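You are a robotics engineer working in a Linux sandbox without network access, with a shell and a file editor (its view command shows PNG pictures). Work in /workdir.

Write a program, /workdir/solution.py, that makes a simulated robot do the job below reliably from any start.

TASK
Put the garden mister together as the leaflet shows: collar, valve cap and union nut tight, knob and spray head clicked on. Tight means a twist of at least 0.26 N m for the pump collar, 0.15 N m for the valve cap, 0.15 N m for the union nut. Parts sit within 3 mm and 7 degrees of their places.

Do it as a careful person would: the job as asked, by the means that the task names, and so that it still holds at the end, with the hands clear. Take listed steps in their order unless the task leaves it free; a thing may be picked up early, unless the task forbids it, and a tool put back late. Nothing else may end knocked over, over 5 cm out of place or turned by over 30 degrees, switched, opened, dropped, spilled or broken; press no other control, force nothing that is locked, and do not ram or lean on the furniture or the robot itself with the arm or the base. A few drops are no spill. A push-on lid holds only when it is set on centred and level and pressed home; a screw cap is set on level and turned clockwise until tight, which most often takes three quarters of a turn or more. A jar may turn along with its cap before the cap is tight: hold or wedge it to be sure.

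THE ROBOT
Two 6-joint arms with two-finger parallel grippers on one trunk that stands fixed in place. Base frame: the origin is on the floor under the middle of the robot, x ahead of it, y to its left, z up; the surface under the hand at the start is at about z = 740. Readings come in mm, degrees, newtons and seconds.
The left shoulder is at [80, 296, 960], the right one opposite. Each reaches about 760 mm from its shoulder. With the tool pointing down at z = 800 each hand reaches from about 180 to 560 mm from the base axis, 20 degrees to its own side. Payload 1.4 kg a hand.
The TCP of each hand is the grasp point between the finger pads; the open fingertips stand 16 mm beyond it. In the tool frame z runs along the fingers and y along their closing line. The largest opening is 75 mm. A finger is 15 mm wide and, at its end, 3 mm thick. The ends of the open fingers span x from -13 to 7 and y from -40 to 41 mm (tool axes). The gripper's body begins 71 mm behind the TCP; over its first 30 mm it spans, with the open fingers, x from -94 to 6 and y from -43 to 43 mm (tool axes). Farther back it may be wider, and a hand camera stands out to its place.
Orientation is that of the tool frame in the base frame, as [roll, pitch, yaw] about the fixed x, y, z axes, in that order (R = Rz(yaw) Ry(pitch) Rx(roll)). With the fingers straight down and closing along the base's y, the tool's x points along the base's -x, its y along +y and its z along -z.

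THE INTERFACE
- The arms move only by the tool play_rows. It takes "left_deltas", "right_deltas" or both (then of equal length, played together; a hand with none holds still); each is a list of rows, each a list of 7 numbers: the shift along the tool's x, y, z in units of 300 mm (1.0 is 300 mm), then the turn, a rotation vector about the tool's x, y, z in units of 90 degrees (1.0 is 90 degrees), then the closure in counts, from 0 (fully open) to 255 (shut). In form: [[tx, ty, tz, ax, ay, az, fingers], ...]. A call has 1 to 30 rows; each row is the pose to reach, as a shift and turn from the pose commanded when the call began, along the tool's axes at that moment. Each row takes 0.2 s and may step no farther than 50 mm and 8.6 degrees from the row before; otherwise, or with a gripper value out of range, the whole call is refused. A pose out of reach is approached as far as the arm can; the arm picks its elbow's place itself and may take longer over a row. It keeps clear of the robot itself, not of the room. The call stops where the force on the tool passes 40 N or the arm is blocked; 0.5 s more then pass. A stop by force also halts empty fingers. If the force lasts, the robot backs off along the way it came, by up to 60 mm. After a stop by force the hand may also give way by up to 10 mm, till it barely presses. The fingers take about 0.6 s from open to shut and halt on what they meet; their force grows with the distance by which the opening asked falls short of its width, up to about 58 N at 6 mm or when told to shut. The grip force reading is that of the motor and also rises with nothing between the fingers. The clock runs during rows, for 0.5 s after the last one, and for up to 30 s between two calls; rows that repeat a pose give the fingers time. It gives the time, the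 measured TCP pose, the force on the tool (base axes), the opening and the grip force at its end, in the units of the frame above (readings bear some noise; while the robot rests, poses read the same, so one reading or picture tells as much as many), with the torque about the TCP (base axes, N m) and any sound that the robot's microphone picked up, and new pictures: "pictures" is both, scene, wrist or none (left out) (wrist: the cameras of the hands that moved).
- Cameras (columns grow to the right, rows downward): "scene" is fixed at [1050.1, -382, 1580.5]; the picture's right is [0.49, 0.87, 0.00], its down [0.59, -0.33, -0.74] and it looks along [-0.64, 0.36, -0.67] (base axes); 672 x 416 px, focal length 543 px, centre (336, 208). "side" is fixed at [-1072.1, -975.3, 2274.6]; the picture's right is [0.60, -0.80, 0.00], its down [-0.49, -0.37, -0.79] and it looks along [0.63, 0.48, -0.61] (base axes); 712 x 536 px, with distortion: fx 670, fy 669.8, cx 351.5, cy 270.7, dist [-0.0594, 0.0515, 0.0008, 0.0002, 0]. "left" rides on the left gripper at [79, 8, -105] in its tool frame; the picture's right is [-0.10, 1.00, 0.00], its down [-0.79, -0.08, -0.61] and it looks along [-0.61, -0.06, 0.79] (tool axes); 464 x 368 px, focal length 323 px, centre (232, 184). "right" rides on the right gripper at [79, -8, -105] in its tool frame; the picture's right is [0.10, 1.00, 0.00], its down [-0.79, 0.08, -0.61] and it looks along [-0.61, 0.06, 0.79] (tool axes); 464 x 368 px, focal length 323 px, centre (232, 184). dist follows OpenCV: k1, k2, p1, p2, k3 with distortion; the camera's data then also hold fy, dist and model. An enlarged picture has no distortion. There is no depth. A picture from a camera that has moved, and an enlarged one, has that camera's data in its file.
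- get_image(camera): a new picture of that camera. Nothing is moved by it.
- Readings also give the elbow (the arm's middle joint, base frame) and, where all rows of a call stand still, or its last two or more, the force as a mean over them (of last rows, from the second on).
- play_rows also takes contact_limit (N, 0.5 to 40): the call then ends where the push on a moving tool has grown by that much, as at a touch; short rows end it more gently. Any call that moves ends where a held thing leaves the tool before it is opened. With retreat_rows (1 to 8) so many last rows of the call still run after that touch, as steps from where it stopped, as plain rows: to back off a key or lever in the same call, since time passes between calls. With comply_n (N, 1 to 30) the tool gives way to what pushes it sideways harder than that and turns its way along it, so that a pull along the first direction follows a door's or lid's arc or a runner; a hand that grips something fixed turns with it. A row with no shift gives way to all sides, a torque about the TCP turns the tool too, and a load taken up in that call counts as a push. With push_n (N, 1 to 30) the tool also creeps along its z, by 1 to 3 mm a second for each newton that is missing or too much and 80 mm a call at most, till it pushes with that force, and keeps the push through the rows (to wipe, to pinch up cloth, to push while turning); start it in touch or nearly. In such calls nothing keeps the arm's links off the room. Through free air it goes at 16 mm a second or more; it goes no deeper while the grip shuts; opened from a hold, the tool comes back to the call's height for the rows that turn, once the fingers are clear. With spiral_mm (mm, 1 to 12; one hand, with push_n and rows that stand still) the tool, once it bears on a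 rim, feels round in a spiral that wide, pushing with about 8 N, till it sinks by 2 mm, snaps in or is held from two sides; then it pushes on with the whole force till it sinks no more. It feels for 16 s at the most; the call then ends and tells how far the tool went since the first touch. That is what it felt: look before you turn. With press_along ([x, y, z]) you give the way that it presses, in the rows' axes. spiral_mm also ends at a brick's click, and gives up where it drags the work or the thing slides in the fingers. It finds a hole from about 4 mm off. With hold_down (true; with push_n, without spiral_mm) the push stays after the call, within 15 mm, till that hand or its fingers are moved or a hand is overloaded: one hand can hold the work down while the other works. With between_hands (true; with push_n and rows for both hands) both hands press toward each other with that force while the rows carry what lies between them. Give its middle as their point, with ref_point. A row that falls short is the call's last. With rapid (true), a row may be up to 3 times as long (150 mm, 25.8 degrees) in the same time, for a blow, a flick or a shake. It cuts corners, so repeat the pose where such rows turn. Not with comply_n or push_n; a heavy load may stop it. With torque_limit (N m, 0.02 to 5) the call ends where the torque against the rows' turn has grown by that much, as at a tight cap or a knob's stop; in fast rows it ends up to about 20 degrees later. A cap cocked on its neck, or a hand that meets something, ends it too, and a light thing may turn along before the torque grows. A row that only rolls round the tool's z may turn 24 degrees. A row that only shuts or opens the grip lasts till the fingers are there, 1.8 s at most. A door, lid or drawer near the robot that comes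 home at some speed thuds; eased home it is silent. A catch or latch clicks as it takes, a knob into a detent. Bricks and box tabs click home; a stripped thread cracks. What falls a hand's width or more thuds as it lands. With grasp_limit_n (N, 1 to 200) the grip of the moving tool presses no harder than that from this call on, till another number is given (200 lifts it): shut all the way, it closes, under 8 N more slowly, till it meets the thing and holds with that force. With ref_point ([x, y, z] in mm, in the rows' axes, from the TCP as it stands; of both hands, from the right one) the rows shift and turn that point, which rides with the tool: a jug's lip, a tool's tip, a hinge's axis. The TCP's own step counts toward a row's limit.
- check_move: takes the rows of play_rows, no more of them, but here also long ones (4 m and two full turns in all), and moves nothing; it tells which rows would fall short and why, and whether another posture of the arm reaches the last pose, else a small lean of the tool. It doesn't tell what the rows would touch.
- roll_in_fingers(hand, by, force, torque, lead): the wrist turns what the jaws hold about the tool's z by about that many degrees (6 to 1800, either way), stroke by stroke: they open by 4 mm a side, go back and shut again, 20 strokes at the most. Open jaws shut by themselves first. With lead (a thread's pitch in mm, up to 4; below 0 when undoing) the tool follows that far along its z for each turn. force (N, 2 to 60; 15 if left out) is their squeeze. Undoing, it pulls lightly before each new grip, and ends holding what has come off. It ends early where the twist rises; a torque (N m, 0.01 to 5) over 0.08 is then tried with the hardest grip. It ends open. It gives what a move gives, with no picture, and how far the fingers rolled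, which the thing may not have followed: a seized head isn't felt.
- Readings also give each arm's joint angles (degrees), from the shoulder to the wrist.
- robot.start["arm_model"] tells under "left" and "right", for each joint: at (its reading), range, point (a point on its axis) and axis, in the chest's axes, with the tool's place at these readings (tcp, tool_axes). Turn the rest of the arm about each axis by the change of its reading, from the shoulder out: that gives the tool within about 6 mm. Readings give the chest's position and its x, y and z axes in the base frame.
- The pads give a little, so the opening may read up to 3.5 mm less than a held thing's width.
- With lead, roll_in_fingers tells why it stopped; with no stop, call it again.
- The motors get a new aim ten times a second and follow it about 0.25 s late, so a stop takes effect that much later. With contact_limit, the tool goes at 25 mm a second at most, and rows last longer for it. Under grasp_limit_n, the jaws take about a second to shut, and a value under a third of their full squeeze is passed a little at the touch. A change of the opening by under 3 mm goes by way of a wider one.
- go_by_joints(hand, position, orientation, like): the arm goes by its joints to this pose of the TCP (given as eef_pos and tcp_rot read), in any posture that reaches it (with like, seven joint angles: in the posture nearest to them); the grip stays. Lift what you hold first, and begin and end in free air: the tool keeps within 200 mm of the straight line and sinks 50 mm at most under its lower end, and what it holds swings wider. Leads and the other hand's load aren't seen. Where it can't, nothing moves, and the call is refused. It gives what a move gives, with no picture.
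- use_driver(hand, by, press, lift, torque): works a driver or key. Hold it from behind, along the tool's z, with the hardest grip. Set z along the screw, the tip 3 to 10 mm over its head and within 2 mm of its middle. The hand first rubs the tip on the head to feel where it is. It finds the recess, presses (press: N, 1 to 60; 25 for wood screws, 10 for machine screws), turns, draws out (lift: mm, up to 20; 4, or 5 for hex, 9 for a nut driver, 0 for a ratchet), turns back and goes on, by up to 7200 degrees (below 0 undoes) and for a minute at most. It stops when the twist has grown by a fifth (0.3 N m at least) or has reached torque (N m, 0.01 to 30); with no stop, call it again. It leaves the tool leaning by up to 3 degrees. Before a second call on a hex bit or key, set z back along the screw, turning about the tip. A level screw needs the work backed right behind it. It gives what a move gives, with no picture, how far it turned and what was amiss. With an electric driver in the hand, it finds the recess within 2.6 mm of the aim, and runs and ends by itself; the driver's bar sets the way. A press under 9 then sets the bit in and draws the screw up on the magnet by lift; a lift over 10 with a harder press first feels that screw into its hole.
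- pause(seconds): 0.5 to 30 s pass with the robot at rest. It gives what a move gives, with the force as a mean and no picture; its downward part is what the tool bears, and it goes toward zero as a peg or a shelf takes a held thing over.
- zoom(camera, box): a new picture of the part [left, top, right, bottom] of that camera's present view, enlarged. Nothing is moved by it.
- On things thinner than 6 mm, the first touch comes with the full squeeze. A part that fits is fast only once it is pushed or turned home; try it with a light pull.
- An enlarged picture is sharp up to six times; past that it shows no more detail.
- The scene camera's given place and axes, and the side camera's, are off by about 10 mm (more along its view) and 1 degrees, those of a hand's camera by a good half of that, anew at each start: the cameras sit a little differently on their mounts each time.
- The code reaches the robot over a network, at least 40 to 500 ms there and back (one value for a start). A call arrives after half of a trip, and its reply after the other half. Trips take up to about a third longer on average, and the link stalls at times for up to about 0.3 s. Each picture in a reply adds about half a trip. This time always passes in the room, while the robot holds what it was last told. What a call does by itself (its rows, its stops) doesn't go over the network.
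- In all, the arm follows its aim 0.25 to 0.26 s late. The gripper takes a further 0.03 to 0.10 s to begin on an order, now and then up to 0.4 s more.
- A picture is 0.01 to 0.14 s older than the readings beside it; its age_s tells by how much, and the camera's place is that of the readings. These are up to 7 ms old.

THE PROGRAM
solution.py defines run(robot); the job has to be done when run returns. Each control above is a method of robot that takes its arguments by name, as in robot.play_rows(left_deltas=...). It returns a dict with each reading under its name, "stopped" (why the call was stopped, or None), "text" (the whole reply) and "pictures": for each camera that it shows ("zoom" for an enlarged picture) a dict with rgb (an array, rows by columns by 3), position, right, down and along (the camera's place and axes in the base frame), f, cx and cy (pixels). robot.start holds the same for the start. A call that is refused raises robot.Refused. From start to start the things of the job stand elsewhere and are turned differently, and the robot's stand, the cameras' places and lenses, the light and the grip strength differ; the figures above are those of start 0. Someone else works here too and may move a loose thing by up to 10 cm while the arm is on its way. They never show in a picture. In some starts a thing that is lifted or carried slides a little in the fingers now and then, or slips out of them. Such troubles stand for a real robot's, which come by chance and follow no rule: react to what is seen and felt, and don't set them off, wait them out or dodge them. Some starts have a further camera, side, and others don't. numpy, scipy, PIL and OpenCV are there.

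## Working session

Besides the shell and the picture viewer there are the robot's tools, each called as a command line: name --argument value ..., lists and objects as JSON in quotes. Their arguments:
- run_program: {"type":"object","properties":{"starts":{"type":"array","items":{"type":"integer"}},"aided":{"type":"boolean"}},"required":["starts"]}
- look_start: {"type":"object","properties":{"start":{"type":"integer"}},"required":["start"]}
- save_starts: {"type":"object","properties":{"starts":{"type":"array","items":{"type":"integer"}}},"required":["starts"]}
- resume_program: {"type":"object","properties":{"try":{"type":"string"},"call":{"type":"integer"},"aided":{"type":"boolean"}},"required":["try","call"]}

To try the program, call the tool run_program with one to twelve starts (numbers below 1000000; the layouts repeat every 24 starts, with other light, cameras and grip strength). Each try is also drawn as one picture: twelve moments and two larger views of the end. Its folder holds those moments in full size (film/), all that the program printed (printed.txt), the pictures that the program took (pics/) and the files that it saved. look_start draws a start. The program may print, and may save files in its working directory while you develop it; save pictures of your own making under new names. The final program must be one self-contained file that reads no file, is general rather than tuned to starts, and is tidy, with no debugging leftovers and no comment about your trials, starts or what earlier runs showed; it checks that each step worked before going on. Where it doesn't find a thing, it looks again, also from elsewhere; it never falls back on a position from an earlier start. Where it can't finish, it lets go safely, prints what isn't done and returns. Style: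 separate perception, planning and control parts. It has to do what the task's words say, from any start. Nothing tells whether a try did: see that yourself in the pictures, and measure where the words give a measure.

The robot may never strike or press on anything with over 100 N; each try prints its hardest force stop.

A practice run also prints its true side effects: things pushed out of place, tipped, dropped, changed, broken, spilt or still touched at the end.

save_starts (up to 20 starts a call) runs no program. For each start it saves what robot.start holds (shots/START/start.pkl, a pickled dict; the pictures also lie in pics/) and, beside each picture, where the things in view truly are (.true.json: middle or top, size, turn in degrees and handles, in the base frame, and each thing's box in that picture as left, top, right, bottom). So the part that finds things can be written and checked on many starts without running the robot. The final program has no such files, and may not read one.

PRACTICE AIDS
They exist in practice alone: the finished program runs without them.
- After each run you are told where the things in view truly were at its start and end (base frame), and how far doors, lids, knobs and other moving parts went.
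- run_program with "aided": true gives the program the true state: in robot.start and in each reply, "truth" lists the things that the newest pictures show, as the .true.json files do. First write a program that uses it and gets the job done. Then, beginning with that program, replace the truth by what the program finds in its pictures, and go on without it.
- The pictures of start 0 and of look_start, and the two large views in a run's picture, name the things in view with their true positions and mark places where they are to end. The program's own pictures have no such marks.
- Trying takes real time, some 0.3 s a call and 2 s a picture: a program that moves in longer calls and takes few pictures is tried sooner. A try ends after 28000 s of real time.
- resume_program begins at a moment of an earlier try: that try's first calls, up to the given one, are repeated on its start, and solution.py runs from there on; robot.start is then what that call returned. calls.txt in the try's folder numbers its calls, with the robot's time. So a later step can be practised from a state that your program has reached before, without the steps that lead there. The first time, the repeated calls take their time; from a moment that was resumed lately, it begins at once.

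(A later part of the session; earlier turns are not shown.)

```bash
cd /workdir; for s in 1 2 5; do grep -E "TRIAL| T [0-9]|drift|TROUBLE|Error|!!" runs/037_start$s/log.txt | cut -d' ' -f2- | cut -c1-130; done
```

```text
TRIAL wrong15brace left tilt 60 yaws -25 -80 pin [ 73.  28. 118.] 65 60 -2.78
   drift [-2.4  0.3 -6.3] lever 82
 T 0 brace 0.0 twist 0.23 hand d 1.2 F 0.2 | pin d 0.1 0.1 -0.0 F 0.5 -0.0 16.0 | tank [586.0, -1.0] -80.0
 T 1 brace 1.8 twist 0.26 hand d -1.0 F 0.7 | pin d 1.3 0.9 0.4 F -0.8 -0.1 13.5 | tank [587.0, 1.0] -82.0
 T 2 brace 2.1 twist 0.34 hand d -0.1 F 1.6 | pin d 1.5 2.1 0.7 F -0.1 -0.7 13.6 | tank [588.0, 2.0] -84.0
 T 3 brace 3.0 twist -0.18 hand d -2.0 F 3.7 | pin d -2.5 12.1 -12.4 F 1.5 2.8 5.0 | tank [588.0, 2.0] -88.0
 T 4 brace 0.0 twist -0.05 hand d -0.6 F 0.1 | pin d -12.5 14.4 -22.4 F 1.5 2.9 5.8 | tank [589.0, 2.0] -90.0
 T 5 brace 0.0 twist -0.00 hand d 0.1 F -0.7 | pin d -15.3 14.1 -24.7 F 0.4 2.6 5.4 | tank [590.0, 3.0] -92.0
 T 6 brace 0.0 twist 0.11 hand d 1.1 F -0.1 | pin d -18.7 12.9 -27.8 F -0.0 2.8 4.7 | tank [592.0, 4.0] -94.0
 T 7 brace 0.6 twist 0.08 hand d 0.9 F -0.9 | pin d -22.0 11.7 -33.2 F -1.1 1.8 4.9 | tank [593.0, 5.0] -97.0
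 T 8 brace 0.2 twist 0.01 hand d 2.4 F -0.1 | pin d -25.1 10.2 -35.9 F -2.3 1.7 1.8 | tank [595.0, 5.0] -99.0
TRIAL right15brace right tilt 60 yaws 85 10 pin [-71.  23. 118.] -75 60 -2.4
   drift [-5.3 -1.4 -6.6] lever 70
 T 0 brace 0.0 twist 0.19 hand d 2.5 F -1.5 | pin d 0.1 -0.1 -0.1 F -0.2 -0.6 17.6 | tank [592.0, 9.0] -105.0
 T 1 brace 1.6 twist 0.36 hand d 1.9 F -0.6 | pin d 3.5 -1.1 -0.7 F -2.4 0.7 18.6 | tank [591.0, 10.0] -107.0
 T 2 brace 3.8 twist 0.41 hand d 2.3 F 5.4 | pin d 4.7 -1.1 -1.8 F -6.2 0.3 16.7 | tank [590.0, 11.0] -108.0
 T 3 brace 4.5 twist 0.63 hand d 3.8 F 2.5 | pin d 4.8 -0.6 -2.2 F -5.5 0.2 18.4 | tank [589.0, 12.0] -110.0
 T 4 brace 7.3 twist 0.79 hand d 4.1 F 5.2 | pin d 5.1 -1.4 -2.6 F -7.4 1.1 16.5 | tank [588.0, 13.0] -111.0
TRIAL wrong28none left tilt 60 yaws -10 -85 pin [ 73.  28. 118.] 85 60 -2.31
   drift [ 3.9  7.2 14.1] lever 76
 T 0 brace 0.0 twist 0.29 hand d -0.9 F 1.5 | pin d -0.3 0.0 -0.1 F -0.9 0.0 9.4 | tank [588.0, 14.0] -112.0
 T 1 brace 0.0 twist 0.30 hand d -0.9 F 1.9 | pin d -0.4 0.2 0.2 F -0.9 -1.2 10.1 | tank [589.0, 15.0] -114.0
 T 2 brace 0.0 twist 0.30 hand d -0.0 F 3.0 | pin d -0.6 0.2 0.2 F -0.0 -0.6 10.1 | tank [591.0, 15.0] -116.0
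 T 3 brace 0.0 twist 0.30 hand d 0.2 F 3.0 | pin d -0.8 0.2 0.2 F -0.7 0.5 9.7 | tank [592.0, 16.0] -118.0
 T 4 brace 0.0 twist 0.28 hand d 0.4 F 1.5 | pin d -1.0 0.2 0.3 F 0.5 0.1 8.9 | tank [593.0, 16.0] -121.0
 T 5 brace 0.0 twist 0.30 hand d 0.3 F 1.7 | pin d -1.4 0.1 0.2 F 0.6 0.3 9.1 | tank [594.0, 16.0] -123.0
 T 6 brace 0.0 twist 0.30 hand d -0.2 F 1.9 | pin d -1.6 0.0 0.2 F -0.4 0.5 9.2 | tank [595.0, 16.0] -125.0
 T 7 brace 0.0 twist 0.29 hand d 0.1 F 2.2 | pin d -1.7 0.0 0.2 F -0.5 0.0 10.2 | tank [596.0, 16.0] -127.0
 T 8 brace 0.0 twist 0.30 hand d -0.2 F 1.3 | pin d -1.8 0.0 0.2 F -0.1 0.4 9.2 | tank [597.0, 16.0] -130.0
TRIAL right25ramp left tilt 60 yaws -55 -90 pin [ 71. -23. 118.] 65 60 -4.63
   drift [-0.3 -0.2  0.6] lever 535
 T 0 brace 1.0 twist 0.16 hand d -1.6 F 0.1 | pin d 3.0 0.6 -0.1 F 0.1 -0.8 0.8 | tank [597.0, 16.0] -132.0
 T 1 brace 2.0 twist 0.07 hand d -2.2 F 1.7 | pin d 9.1 0.7 0.9 F -0.6 0.0 -0.1 | tank [598.0, 15.0] -134.0
 T 2 brace 3.0 twist 0.12 hand d -2.9 F -0.3 | pin d 15.5 0.8 0.7 F 0.9 -0.4 0.3 | tank [599.0, 16.0] -137.0
 T 3 brace 4.0 twist 0.08 hand d -3.9 F -0.1 | pin d 20.2 0.7 2.3 F 1.1 -0.3 0.0 | tank [599.0, 16.0] -139.0
 T 4 brace 5.0 twist 0.22 hand d -5.7 F -2.3 | pin d 26.5 0.7 2.6 F -0.2 0.6 -1.2 | tank [599.0, 16.0] -142.0
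 T 5 brace 6.0 twist 0.12 hand d -6.3 F 0.7 | pin d 31.2 1.0 4.1 F -0.1 -0.7 -0.2 | tank [599.0, 16.0] -145.0
 T 6 brace 7.0 twist 0.17 hand d -7.6 F 1.8 | pin d 37.1 0.8 5.1 F 0.1 0.9 1.1 | tank [599.0, 15.0] -147.0
 T 7 brace 8.0 twist 0.19 hand d -9.2 F -0.7 | pin d 43.2 1.0 6.4 F 0.4 -1.2 0.1 | tank [598.0, 14.0] -150.0
 T 8 brace 9.0 twist 0.09 hand d -10.2 F -1.8 | pin d 48.6 1.4 7.9 F 0.5 -0.1 -0.6 | tank [598.0, 14.0] -152.0
TRIAL wrong15brace left tilt 60 yaws -5 -90 pin [ 73.  28. 118.] 75 60 -2.06
   drift [-1.4 -1.4 -4.9] lever 79
 T 0 brace 0.0 twist 0.31 hand d 0.2 F 0.5 | pin d 0.0 0.0 0.0 F -0.2 -0.4 17.3 | tank [518.0, -30.0] -85.0
 T 1 brace 2.9 twist 0.33 hand d -1.9 F 0.8 | pin d 5.7 3.0 0.7 F -1.1 -0.1 13.7 | tank [520.0, -29.0] -87.0
 T 2 brace 3.1 twist 0.08 hand d -2.5 F -0.1 | pin d 2.4 19.2 -17.6 F 2.1 0.7 3.3 | tank [520.0, -29.0] -90.0
 T 3 brace 0.2 twist 0.04 hand d -0.0 F -0.9 | pin d -5.7 20.7 -25.4 F 2.6 4.2 4.4 | tank [521.0, -28.0] -92.0
 T 4 brace 0.0 twist 0.10 hand d 0.6 F -0.5 | pin d -8.3 20.3 -27.2 F 3.7 4.1 4.8 | tank [523.0, -27.0] -94.0
 T 5 brace 0.5 twist 0.08 hand d 0.4 F -0.4 | pin d -11.0 20.3 -28.6 F 0.9 2.0 2.9 | tank [524.0, -27.0] -96.0
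 T 6 brace 0.2 twist 0.10 hand d 1.7 F -0.4 | pin d -13.7 19.6 -31.1 F 2.7 5.4 3.7 | tank [526.0, -27.0] -99.0
 T 7 brace 0.5 twist 0.11 hand d 1.6 F -0.0 | pin d -16.8 18.5 -33.1 F -0.6 2.8 2.1 | tank [527.0, -26.0] -101.0
 T 8 brace 0.5 twist 0.12 hand d 1.8 F 1.4 | pin d -19.2 17.8 -34.4 F -1.0 0.8 0.8 | tank [529.0, -27.0] -104.0
TRIAL right15brace right tilt 50 yaws 90 20 pin [-71.  23. 118.] -85 60 -2.07
   drift [-1.  -0.2 -4.9] lever 78
 T 0 brace 0.0 twist 0.23 hand d 1.3 F -2.2 | pin d 0.1 -0.0 -0.0 F -0.9 -0.5 15.6 | tank [526.0, -23.0] -108.0
 T 1 brace 2.0 twist 0.10 hand d -0.7 F 1.1 | pin d 3.5 -1.4 -0.5 F 0.1 -0.4 16.6 | tank [525.0, -22.0] -110.0
 T 2 brace 0.5 twist 0.33 hand d 3.7 F -1.8 | pin d 3.1 -2.4 -0.1 F 1.4 -0.3 14.8 | tank [524.0, -21.0] -111.0
 T 3 brace 3.1 twist 0.21 hand d 1.4 F 1.8 | pin d 7.2 -4.8 -0.8 F -0.1 -0.2 14.9 | tank [524.0, -21.0] -112.0
 T 4 brace 1.7 twist 0.24 hand d 3.6 F 0.7 | pin d 6.1 -4.1 -0.4 F -0.5 0.1 17.0 | tank [524.0, -20.0] -113.0
 T 5 brace 2.1 twist 0.40 hand d 4.0 F 1.2 | pin d 6.0 -3.6 -0.3 F -1.8 0.1 17.3 | tank [524.0, -19.0] -114.0
 T 6 brace 3.9 twist 0.58 hand d 4.7 F 1.9 | pin d 5.7 -3.8 -0.6 F -2.7 -0.2 16.1 | tank [523.0, -19.0] -116.0
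 T 7 brace 6.0 twist 0.62 hand d 4.7 F 5.6 | pin d 7.2 -4.1 -2.3 F -5.7 0.1 14.7 | tank [523.0, -18.0] -117.0
 T 8 brace 6.6 twist 0.75 hand d 6.1 F 5.2 | pin d 7.1 -3.8 -2.6 F -8.0 0.6 15.6 | tank [522.0, -17.0] -119.0
TRIAL wrong28none right tilt 50 yaws 90 15 pin [-73. -28. 118.] -95 60 -1.94
   drift [ 3.9 -7.3 12.5] lever 79
 T 0 brace 0.0 twist 0.19 hand d 2.2 F -0.7 | pin d -0.1 0.1 -0.0 F 0.0 0.1 6.3 | tank [521.0, -17.0] -120.0
 T 1 brace 0.0 twist 0.24 hand d 3.4 F -0.4 | pin d -0.3 0.3 -0.1 F 0.7 0.5 7.8 | tank [520.0, -16.0] -122.0
 T 2 brace 0.0 twist 0.35 hand d 4.0 F -0.0 | pin d -1.1 1.0 0.1 F 0.7 1.6 7.6 | tank [520.0, -16.0] -124.0
 T 3 brace 0.0 twist 0.36 hand d 5.0 F 0.4 | pin d -2.0 1.3 -0.0 F 0.5 1.0 8.2 | tank [520.0, -15.0] -126.0
 T 4 brace 0.0 twist 0.37 hand d 6.1 F 3.1 | pin d -3.2 1.8 -0.0 F -0.8 1.9 6.7 | tank [520.0, -15.0] -128.0
 T 5 brace 0.0 twist 0.36 hand d 6.3 F 0.4 | pin d -3.8 2.2 0.1 F -0.1 1.3 7.1 | tank [520.0, -15.0] -130.0
 T 6 brace 0.0 twist 0.21 hand d 5.9 F 1.4 | pin d -1.5 0.9 -0.1 F 0.9 0.2 6.9 | tank [521.0, -14.0] -133.0
 T 7 brace 0.0 twist 0.22 hand d 5.6 F 0.8 | pin d -0.9 0.6 0.1 F -0.4 0.3 7.3 | tank [522.0, -14.0] -135.0
 T 8 brace 0.0 twist 0.31 hand d 6.3 F 0.4 | pin d -1.2 0.6 0.1 F -0.0 -0.6 7.6 | tank [522.0, -15.0] -138.0
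TRIAL right25ramp left tilt 60 yaws -70 -100 pin [ 71. -23. 118.] 65 60 -5.26
   drift [ 7.8  5.6 12.3] lever 72
 T 0 brace 1.0 twist 0.23 hand d -2.6 F 1.9 | pin d 1.4 -1.3 -0.1 F 0.2 1.1 6.7 | tank [522.0, -15.0] -139.0
 T 1 brace 2.0 twist 0.41 hand d -2.9 F 1.3 | pin d 1.8 -2.0 -0.1 F -1.8 0.3 6.9 | tank [523.0, -16.0] -141.0
 T 2 brace 3.0 twist 0.46 hand d -2.4 F 1.3 | pin d 1.0 -2.1 -0.5 F -3.0 2.9 7.8 | tank [525.0, -17.0] -144.0
 T 3 brace 4.0 twist 0.59 hand d -2.5 F 1.4 | pin d 0.9 -2.0 -0.3 F -4.5 0.7 7.1 | tank [526.0, -17.0] -145.0
 T 4 brace 5.0 twist 0.48 hand d -3.3 F 5.3 | pin d 1.1 -2.0 -0.5 F -6.8 1.9 8.0 | tank [527.0, -18.0] -146.0
 T 5 brace 6.0 twist 0.16 hand d -4.2 F 3.2 | pin d 1.3 -2.2 -0.3 F -4.5 1.7 8.1 | tank [527.0, -18.0] -146.0
 T 6 brace 7.0 twist 0.29 hand d -5.5 F 4.6 | pin d 2.3 -2.2 -0.2 F -7.0 1.4 6.6 | tank [527.0, -17.0] -145.0
 T 7 brace 8.0 twist 0.37 hand d -6.4 F 3.5 | pin d 2.7 -2.4 -0.5 F -8.3 2.1 8.3 | tank [527.0, -17.0] -145.0
 T 8 brace 9.0 twist 0.35 hand d -6.9 F 5.6 | pin d 3.3 -2.4 -0.5 F -7.8 1.6 8.0 | tank [527.0, -17.0] -145.0
TRIAL wrong15brace right tilt 55 yaws 90 15 pin [ 73.  28. 118.] -85 60 -2.29
   drift [-1.   1.1 -5.1] lever 84
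 T 0 brace 0.0 twist 0.19 hand d 2.8 F -2.8 | pin d 0.1 0.0 -0.0 F -0.3 -0.0 15.8 | tank [550.0, -38.0] 72.0
 T 1 brace 1.4 twist 0.42 hand d 3.2 F 0.1 | pin d 3.8 -0.7 -0.2 F 0.3 -0.9 16.3 | tank [548.0, -37.0] 71.0
 T 2 brace 3.9 twist 0.29 hand d 2.2 F 6.2 | pin d 16.6 -3.3 -0.1 F -0.8 0.1 17.2 | tank [548.0, -37.0] 71.0
 T 3 brace 2.4 twist 0.38 hand d 4.2 F 0.7 | pin d 15.2 -2.6 0.3 F -1.5 -0.6 16.6 | tank [547.0, -37.0] 70.0
 T 4 brace 3.4 twist 0.47 hand d 3.7 F 3.1 | pin d 17.2 -2.7 -0.0 F -0.2 1.5 17.1 | tank [546.0, -36.0] 69.0
 T 5 brace 4.4 twist 0.04 hand d -1.3 F 0.7 | pin d 30.4 14.1 -28.0 F 0.4 -0.3 -0.6 | tank [549.0, -36.0] 64.0
 T 6 brace 0.0 twist 0.16 hand d 1.1 F -2.0 | pin d 13.4 23.1 -34.5 F 0.3 0.2 0.2 | tank [548.0, -36.0] 62.0
 T 7 brace 1.1 twist 0.09 hand d 0.9 F 1.1 | pin d 15.1 23.4 -35.4 F -1.6 0.6 0.4 | tank [547.0, -36.0] 60.0
 T 8 brace 0.3 twist 0.18 hand d 0.9 F -2.7 | pin d 14.8 23.6 -35.5 F 2.4 0.2 0.3 | tank [546.0, -35.0] 58.0
TRIAL right15brace left tilt 60 yaws -50 -90 pin [-71.  23. 118.] 65 60 -3.85
   drift [-4.7  0.4 -6.4] lever 76
 T 0 brace 0.0 twist 0.42 hand d -0.7 F -2.0 | pin d -0.4 0.1 0.1 F -0.4 0.9 17.5 | tank [547.0, -34.0] 56.0
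 T 1 brace 4.3 twist 0.72 hand d -2.1 F 3.0 | pin d 6.0 -0.9 0.9 F -2.6 -0.1 16.5 | tank [546.0, -34.0] 55.0
TRIAL wrong28none right tilt 60 yaws 90 5 pin [ 73.  28. 118.] -75 60 -2.16
   drift [ 7.8 -8.  15.2] lever 76
 T 0 brace 0.0 twist 0.16 hand d 2.7 F -1.8 | pin d 0.1 0.1 0.0 F -0.7 -0.1 9.7 | tank [544.0, -33.0] 52.0
 T 1 brace 0.0 twist 0.15 hand d 3.9 F -0.9 | pin d 0.1 0.1 -0.1 F -1.0 -0.4 9.2 | tank [542.0, -32.0] 51.0
 T 2 brace 0.0 twist 0.27 hand d 4.9 F -2.2 | pin d 0.0 0.1 -0.1 F -0.7 -0.3 9.7 | tank [540.0, -30.0] 49.0
 T 3 brace 0.0 twist 0.23 hand d 6.1 F 0.5 | pin d -0.1 0.1 -0.1 F 0.0 -0.5 9.1 | tank [538.0, -29.0] 47.0
 T 4 brace 0.0 twist 0.33 hand d 7.4 F 0.2 | pin d -0.1 0.2 -0.1 F -0.6 -0.4 9.6 | tank [536.0, -27.0] 45.0
 T 5 brace 0.0 twist 0.21 hand d 7.5 F 0.1 | pin d -0.1 0.3 -0.1 F -0.6 -0.3 9.0 | tank [535.0, -25.0] 44.0
 T 6 brace 0.0 twist 0.19 hand d 8.3 F 0.4 | pin d -0.1 0.3 -0.1 F -1.1 -0.2 9.5 | tank [534.0, -23.0] 42.0
 T 7 brace 0.0 twist 0.23 hand d 9.0 F 2.7 | pin d -0.1 0.3 -0.1 F -1.1 0.7 8.9 | tank [533.0, -21.0] 40.0
 T 8 brace 0.0 twist 0.30 hand d 9.9 F -0.3 | pin d -0.2 0.3 -0.1 F 0.4 -0.1 9.9 | tank [532.0, -20.0] 38.0
TRIAL right25ramp left tilt 60 yaws -70 -90 pin [-71.  23. 118.] 65 60 -7.41
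   drift [-0.2 -0.1  0.3] lever 520
 T 0 brace 1.0 twist 0.18 hand d -1.3 F -3.3 | pin d 4.4 0.6 0.9 F -0.1 -0.3 0.6 | tank [531.0, -18.0] 36.0
 T 1 brace 2.0 twist 0.14 hand d -1.8 F -1.9 | pin d 10.2 0.9 0.9 F -1.0 -0.5 0.0 | tank [531.0, -16.0] 34.0
 T 2 brace 3.0 twist 0.27 hand d -2.8 F -2.6 | pin d 16.0 1.4 1.3 F -1.5 -0.5 0.6 | tank [530.0, -13.0] 31.0
 T 3 brace 4.0 twist 0.13 hand d -3.9 F -2.7 | pin d 21.9 1.4 1.8 F 0.3 -0.9 -0.4 | tank [529.0, -12.0] 29.0
 T 4 brace 5.0 twist 0.16 hand d -4.8 F -2.3 | pin d 27.3 1.7 3.2 F -0.9 -0.5 -0.6 | tank [528.0, -10.0] 26.0
 T 5 brace 6.0 twist 0.12 hand d -6.0 F -2.0 | pin d 33.1 2.1 3.7 F -1.5 -0.0 -0.7 | tank [527.0, -8.0] 23.0
 T 6 brace 7.0 twist 0.14 hand d -7.0 F 2.5 | pin d 39.2 2.7 4.7 F 0.4 0.6 0.3 | tank [526.0, -6.0] 20.0
 T 7 brace 8.0 twist 0.10 hand d -9.7 F 0.7 | pin d 44.5 2.7 5.8 F -0.3 -0.6 -1.2 | tank [522.0, -5.0] 18.0
 T 8 brace 9.0 twist 0.04 hand d -21.2 F 2.0 | pin d 49.9 2.8 7.0 F -1.0 -0.7 -1.6 | tank [509.0, -2.0] 15.0
```

```bash
cd /workdir; wc -l src/*.py; cat build.sh; ls dev tmp | head -120
```

```text
   135 src/a_geometry.py
   306 src/b_parts.py
   144 src/c_arm.py
   269 src/d_vision.py
   173 src/e_detect.py
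   331 src/f_scene.py
   158 src/g_room.py
   139 src/h_grasp.py
   233 src/i_carry.py
   190 src/k_control.py
   260 src/l_look.py
   222 src/m_skills.py
   155 src/n_screw.py
   143 src/p_job.py
  2858 total
#!/bin/bash
# usage: build.sh [dev files appended]
cd /workdir; cat src/*.py > lib.py; cat lib.py "$@" > solution.py; python3 -m py_compile solution.py
dev:
ba.py
ba2.py
base.py
drops.py
e1.py
e2.py
e3.py
e4.py
e5.py
e6.py
fing.py
fit.py
h.py
kfit.py
off.py
off2.py
shapefit.py
shapes.py
shapes0.py
t.py
tankfit.py
x1.py
x10.py
x2.py
x3.py
x4.py
x5.py
x6.py
x7.py
x8.py
x9.py

tmp:
L.sh
S1.pkl
a.out
a.txt
arms009.pkl
arms010.pkl
b.out
b.txt
ba.pkl
ck.py
e1.py
e2.py
e3.py
e4.py
e_h.py
ed.py
err0.pkl
err1.pkl
err10.pkl
err11.pkl
err2.pkl
err3.pkl
err4.pkl
err5.pkl
err6.pkl
err7.pkl
err8.pkl
err9.pkl
furn0.pkl
furn1.pkl
furn10.pkl
furn11.pkl
furn2.pkl
furn3.pkl
furn4.pkl
furn5.pkl
furn6.pkl
furn7.pkl
furn8.pkl
furn9.pkl
m.png
m.py
m2.png
mont.py
o1.txt
o2.txt
poses5.pkl
r10.pkl
s.sh
selfb.pkl
slides.py
spring_cases.pkl
src_ctx6
src_ctx7
src_ctx8
src_ctx9
st1.py
st2.py
sv.py
t1.py
t10.py
t11.py
t12.py
t13.py
t14.py
t15.py
t16.py
t2.py
t20.py
t21.py
t22.py
t23.py
t24.py
t3.py
t30.py
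t31.py
t32.py
t33.py
t4.py
t40.py
t41.py
t42.py
t43.py
t44.py
t45.py
t46.py
```

```bash
cd /workdir; cat src/h_grasp.py src/n_screw.py
```

```text
# ======================================================================================
# Planning: grasps, screwing strokes and viewpoints
# ======================================================================================
# A hand takes a part across its axis. Its tilt to that axis stays the same from pick to place; its yaw is free.

FINGERTIP = np.array([[7.0, 0, 16.3], [-4.0, 0, 16.3]])
TILTS = np.arange(0, 61, 5) * DEG
YAWS = np.arange(-175, 180, 5) * DEG
BACK_OFF = 70.0
PINNING_SPOTS = np.concatenate([box((-73, 73), (-28, 28), (TANK_TOP,)), box((-42, 42), (-31, 31), (TANK_TOP,))])
PINNING_FORCE, SCREWING_FORCE = 15.0, 4.0


def grasp_poses(foot, low, yaws, tilt, aside=0.0):
    """Tool poses whose fingers reach down to `low` above a part's foot, with its axis `aside` along the closing line."""
    R = hand_rotation(yaws, tilt)
    drop = -((FINGERTIP - PINCH) @ hand_rotation(0.0, tilt)[2]).min()
    return pose(foot + (low + drop) * UP - R @ (PINCH + [0, aside, 0]), R)


def backed(T, way=BACK_OFF):
    return T @ pose([0, 0, -way])


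def stack_top(scene, step):
    """The height of the highest thing at a step's port."""
    return scene.top_ring(step.port)[0, 2] - 0.5


def hovering_height(scene, step):
    """The height above the floor at which a part's foot is clear of the mister."""
    return TABLE_Z + stack_top(scene, step) + 25


def ease(room, solids, paths, least_gap=1.5, stretch=False):
    """How well each path of tool poses (n, k, 4, 4) can be followed: 0 at best, minus infinity if not at all."""
    arm = room.arms[solids.hand]
    slack, scores = arm.slack(paths, stretch).min(1), np.full(len(paths), -np.inf)
    for i in np.flatnonzero((slack > 1 * DEG) & (solids.lowest(paths).min(1) > TRAY_Z + least_gap)):
        joints = arm.joints(paths[i])
        gap = room.clearance(solids, joints[0]).min()
        gap = min(gap, room.clearance(solids, joints[1:]).min(initial=30)) if gap > least_gap else gap
        if gap > least_gap:
            scores[i] = -4 * ramp(gap, 9, 0) ** 2 - 2 * ramp(slack[i], 25 * DEG, 0) ** 2 - 0.3 * joints[0, 4] ** 2
    return scores


@dataclass
class Pinning:
    """Shut fingers that bear on a spot on top of the tank, given in the tank's axes."""

    hand: str
    spot: np.ndarray
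    yaw: float
    tilt: float

    def tool(self, tank):
        return grasp_poses(apply(tank, self.spot), 0, self.yaw, self.tilt)


@dataclass
class Stroke:
    """A sweep of one hand, clockwise from one yaw to another, while the other hand pins the tank down."""

    hand: str
    tilt: float
    first_yaw: float
    last_yaw: float
    pinning: Pinning
    score: float


def can_press(arm, tools, force):
    aims = bent(arm.hand, arm.joints(tools), -force * UP)
    return (np.minimum(aims - JOINT_LOW, JOINT_HIGH - aims).min(-1) > 3 * DEG) & (arm.slack(tools) > 4 * DEG)


def plan_pinnings(room, scene, step, hand):
    """For each spot far from a step's port, the pinning that leaves most room for the other arm."""
    arm, solids, port = scene.arms[hand], solids_of(hand, 0), apply(scene.tank, step.place()[:3, 3])
    others_way = np.linspace(port + 60 * UP, (port + arm_base(other(hand))) / 2 + 220 * UP, 6)
    yaws, tilts = (a.ravel() for a in np.meshgrid(YAWS[::2], TILTS[2:]))
    found = []
    for spot in PINNING_SPOTS[abs(PINNING_SPOTS[:, 0] - step.port) > 70]:
        tools = np.concatenate([grasp_poses(apply(scene.tank, spot), 0, YAWS[::2], tilt) for tilt in TILTS[2:]])
        points = np.concatenate([apply(tools, solids.corners[32:]), skeleton(hand, arm.joints(tools))[:, 1:]], 1)
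        gaps = np.linalg.norm(points[:, :, None] - others_way, axis=-1)
        scores = np.where(can_press(arm, tools, PINNING_FORCE), -np.log(np.mean(gaps ** -6.0, (1, 2))) / 6 - 0.2 * tilts, -np.inf)
        for i in np.argsort(-scores)[:np.isfinite(scores).sum()]:
            if np.isfinite(ease(room, solids, shifted(tools[i], np.outer([6, 20, 50], UP))[None], 5)):
                found.append((scores[i], Pinning(hand, spot, yaws[i], tilts[i])))
                break
    return [pinning for _, pinning in sorted(found, key=lambda f: -f[0])[:3]]


def plan_stroke(scene, step):
    """The best sweep with which to screw a part down, or None."""
    options = []
    for hand in HANDS:
        arm, solids = scene.arms[hand], solids_of(hand, min(step.width + 12, FULL_OPENING))
        for pinning in plan_pinnings(Room(scene), scene, step, other(hand)):
            helper = scene.arms[pinning.hand]
            room = Room(scene, [step.kind], arm_cloud(helper, helper.joints(pinning.tool(scene.tank)), 0), 2)
            for tilt in TILTS:
                if options and max(stroke.score for stroke in options) > -tilt / (40 * DEG):
                    break
                tools = grasp_poses(apply(scene.tank, step.place()[:3, 3]), step.low, YAWS, tilt)
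                scores = ease(room, solids, np.stack([tools, backed(tools, 20), backed(tools)], 1), 3)
                scores[~can_press(arm, tools, SCREWING_FORCE)] = -np.inf
                for i in np.flatnonzero(np.isfinite(scores)):
                    for j in range(max(i - 24, 0), i - 3):
                        score = 0.5 * scores[j:i + 1].min() - 120 * DEG / (YAWS[i] - YAWS[j]) + 1 - tilt / (40 * DEG)
                        options += [Stroke(hand, tilt, YAWS[i], YAWS[j], pinning, score)] * bool(np.isfinite(score))
    return max(options, key=lambda stroke: stroke.score, default=None)


def plan_viewpoint(room, hand, spot, features, screens, other_eye=None):
    """Joint angles from which a hand's camera sees the features near a spot well, and across the other camera's view."""
    arm = room.arms[hand]
    yaw, tilt, right, down, reach = (a.ravel() for a in np.meshgrid(
        YAWS[::2], np.arange(0, 60, 12) * DEG, (-0.45, 0, 0.45), (-0.38, -0.22), (210, 260, 320, 400)))
    R = hand_rotation(yaw, tilt)
    rays = np.einsum("nij,nj->ni", R @ arm.mount[:3, :3], unit(np.stack([right, down, np.ones_like(right)], -1)))
    eyes = spot - reach[:, None] * rays
    tools = pose(eyes - R @ arm.mount[:3, 3], R)
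    information = (np.eye(3) - rays[:, None] * rays[..., None]) / (reach[:, None, None] + 200) ** 2 + 1e-7 * np.eye(3)
    if other_eye is not None:
        information += (np.eye(3) - np.outer(*[unit(spot - other_eye)] * 2)) / 350 ** 2
    scores = -np.log(np.trace(invert(information), axis1=1, axis2=2)) / 2 - 1.5 * (np.arcsin(-rays[:, 2]) - 33 * DEG) ** 2
    scores[arm.slack(tools) < 6 * DEG] = -np.inf
    solids, best = solids_of(hand, 3), (-np.inf, None)
    for i in np.argsort(-scores):
        if scores[i] <= best[0]:
            break
        hidden = [np.mean([body.blocks(eyes[i], points) for body in screens], 0).astype(bool).mean() for points in features]
        score = scores[i] + 1.2 * np.log(1.02 - np.array(hidden)).mean() - 0.03
        if score > best[0] and room.clearance(solids, arm.joints(tools[i]))[0] > 15:
            best = score, arm.joints(tools[i])
    return best[1]


# ======================================================================================
# Control: screwing
# ======================================================================================

SCREWING_SQUEEZE = 45.0
THREAD_DOUBT = 95 * DEG  # a part may begin to resist that long before it should be tight


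class Thread:
    """How far a part has been screwed down, and the twists it took beyond what the joints' friction reads as."""

    def __init__(self, step, above_seat):
        self.step, self.to_go = step, above_seat / step.pitch
        self.idle, self.twists, self.wary = [0.05], [0.0], 0

    def note(self, angle, reading, stopped):
        self.to_go -= angle
        self.twists.append(reading - np.percentile(self.idle, 70))
        self.wary = 4 if stopped else self.wary - 1
        if self.to_go > THREAD_DOUBT and self.twists[-1] < 0.15:
            self.idle.append(reading)

    @property
    def resistance(self):
        return self.twists[-1] if self.twists[-1] > 0.08 else 0.0

    @property
    def tight(self):
        """With half as much again as is needed, or with a little more for a long while."""
        needed, twists = self.step.twist, self.twists
        return (twists[-1] > 1.5 * needed + 0.04 and (twists[-2] > 0.08 or twists[-1] > 1.5 * needed + 0.2)
                or min(twists[-10:]) > needed + 0.04)

    @property
    def next_turn(self):
        if self.resistance:
            return 2.5 * DEG
        return 10 * DEG if self.wary > 0 else np.clip(self.to_go - THREAD_DOUBT, 10 * DEG, 65 * DEG)


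class Screwer(Skill):
    """One hand pins the tank to the table; the other turns a part down its thread, stroke by stroke."""

    def locate_tank(self, hand):
        tank = self.observer.follow_tank(hand)
        if tank is None:
            raise Trouble("the tank does not show where it was")
        return tank

    def pin(self, pinning):
        link, scene, hand = self.link, self.scene, pinning.hand
        link.set_opening(hand, 0)
        self.mover.travel(hand, scene.arms[hand].joints(shifted(pinning.tool(scene.tank), 50 * UP)))
        tool = pinning.tool(self.locate_tank(hand))
        link.reach(hand, shifted(tool, 6 * UP), step=10)
        free = link.force(hand)[2]
        for depth in range(1, 12, 2):
            if not link.slide(hand, shifted(tool, -depth * UP), step=2) or link.force(hand)[2] > free + 2.5:
                break
        link.relax(hand)
        self.keep_pinned(hand)

    def keep_pinned(self, hand):
        """Presses anew if a stop has ended the push."""
        link = self.link
        drift = link.tool(hand)[:3, 3] - link.aim(hand)[:3, 3]
        if drift[2] < -7 or np.linalg.norm(drift) > 30:
            raise Trouble("the hand slid off the tank")
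        if link.force(hand)[2] < 0.5 * PINNING_FORCE:
            link.relax(hand)
            if not link.press(hand, PINNING_FORCE):
                raise Trouble("the hand finds no hold on the tank")

    def turn(self, thread, stroke):
        """Turns the gripped part clockwise through a stroke. Returns how far it turned.

        Once the part resists, the two hands push sideways against each other to keep the tank from turning along.
        """
        link, hand, helper, start = self.link, stroke.hand, stroke.pinning.hand, self.link.tool(stroke.hand)
        centre = apply(start, PINCH)
        lever = (apply(link.tool(helper), PINCH) - centre) * [1, 1, 0]
        across, done, extra, brace = unit(np.cross(UP, lever)), 0.0, 0.0, np.zeros(3)
        while (left := stroke.first_yaw - stroke.last_yaw - done) > 2 * DEG and not thread.tight:
            angle = min(thread.next_turn, left)
            swerve = (apply(link.tool(helper), PINCH) - apply(link.tool(hand), PINCH)) @ across
            extra = np.clip(extra - 0.08 * swerve, -1, 3) if thread.resistance else 0.0
            more = (900 * thread.resistance / np.linalg.norm(lever) + extra) * across - brace
            pushes = {hand: link.pushes[hand] if thread.resistance else link.push_for(hand, SCREWING_FORCE), helper: link.pushes[helper]}
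            whole = link.circle(hand, centre, -angle, thread.step.pitch * angle, {hand: pushes[hand] - more, helper: pushes[helper] + more},
                                torque_limit=0.25 if angle > 11 * DEG else 2.0)
            before, done = done, -wrap(bearing(link.tool(hand)[:3, 1]) - bearing(start[:3, 1]))
            thread.note(done - before, link.twist(hand, centre), bool(link.reply["stopped"]))
            brace = (brace + more) * whole
            if not whole and not link.reply["stopped"]:
                break
            self.keep_pinned(helper)
        if brace.any():
            link.play({hand: np.linspace(link.aims[hand], link.joints(hand), 4), helper: np.tile(link.aims[helper], (4, 1))},
                      {hand: np.zeros(3), helper: link.pushes[helper] - brace})
        return done

    def run_down(self, step, stroke):
        """Grips, turns and lets go till the part is tight."""
        link, scene, kind, hand = self.link, self.scene, step.kind, stroke.hand
        thread, opening = Thread(step, scene.fitted[kind][2, 3] - step.seat), min(step.width + 12, FULL_OPENING)

        def tool_at(tank):
            return grasp_poses(apply(tank, scene.fitted[kind][:3, 3]), step.low, stroke.first_yaw, stroke.tilt)

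        link.set_opening(hand, opening)
        self.mover.travel(hand, scene.arms[hand].joints(backed(tool_at(scene.tank))))
        try:
            while not thread.tight:
                if thread.to_go < -2 * np.pi:
                    raise Trouble(f"the {kind.name} does not get tight")
                link.reach(hand, tool_at(self.locate_tank(hand)), step=12)
                link.grip(hand, 0, grasp_limit_n=SCREWING_SQUEEZE)
                if not self.mover.grips(hand, step.width):
                    raise Trouble(f"the fingers did not close on the {kind.name}")
                self.keep_pinned(other(hand))
                angle = self.turn(thread, stroke)
                scene.fitted[kind] = step.place(0 if thread.tight else max(thread.to_go * step.pitch, 0))
                if angle < 5 * DEG and not thread.resistance:
                    raise Trouble(f"the arm does not get round the {kind.name}")
                if not thread.tight:
                    self.mover.let_go(hand, opening)
                    link.circle(hand, apply(link.aim(hand), PINCH), angle)
        finally:
            self.mover.let_go(hand, opening)
            self.mover.withdraw(hand)

    def screw(self, step):
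        """Returns the hand that did the turning, which still faces the part."""
        stroke = plan_stroke(self.scene, step)
        if not stroke:
            raise Trouble(f"no hand can turn the {step.kind.name}")
        self.mover.park(stroke.hand)
        try:
            self.pin(stroke.pinning)
            self.run_down(step, stroke)
        finally:
            self.unpin(stroke)
        return stroke.hand

    def unpin(self, stroke):
        link, helper = self.link, stroke.pinning.hand
        link.let_up(helper)
        if link.tool(helper)[2, 3] < TABLE_Z + TANK_TOP + 40:
            room, solids = self.mover.room(helper), solids_of(helper, 0)
            way = self.scene.arms[helper].joints(shifted(link.aim(helper), np.outer([15, 30, 50], UP)))
            if room.clearance(solids, way).min() < 4:
                self.mover.park(stroke.hand)
            self.mover.lift(helper, 50)
```

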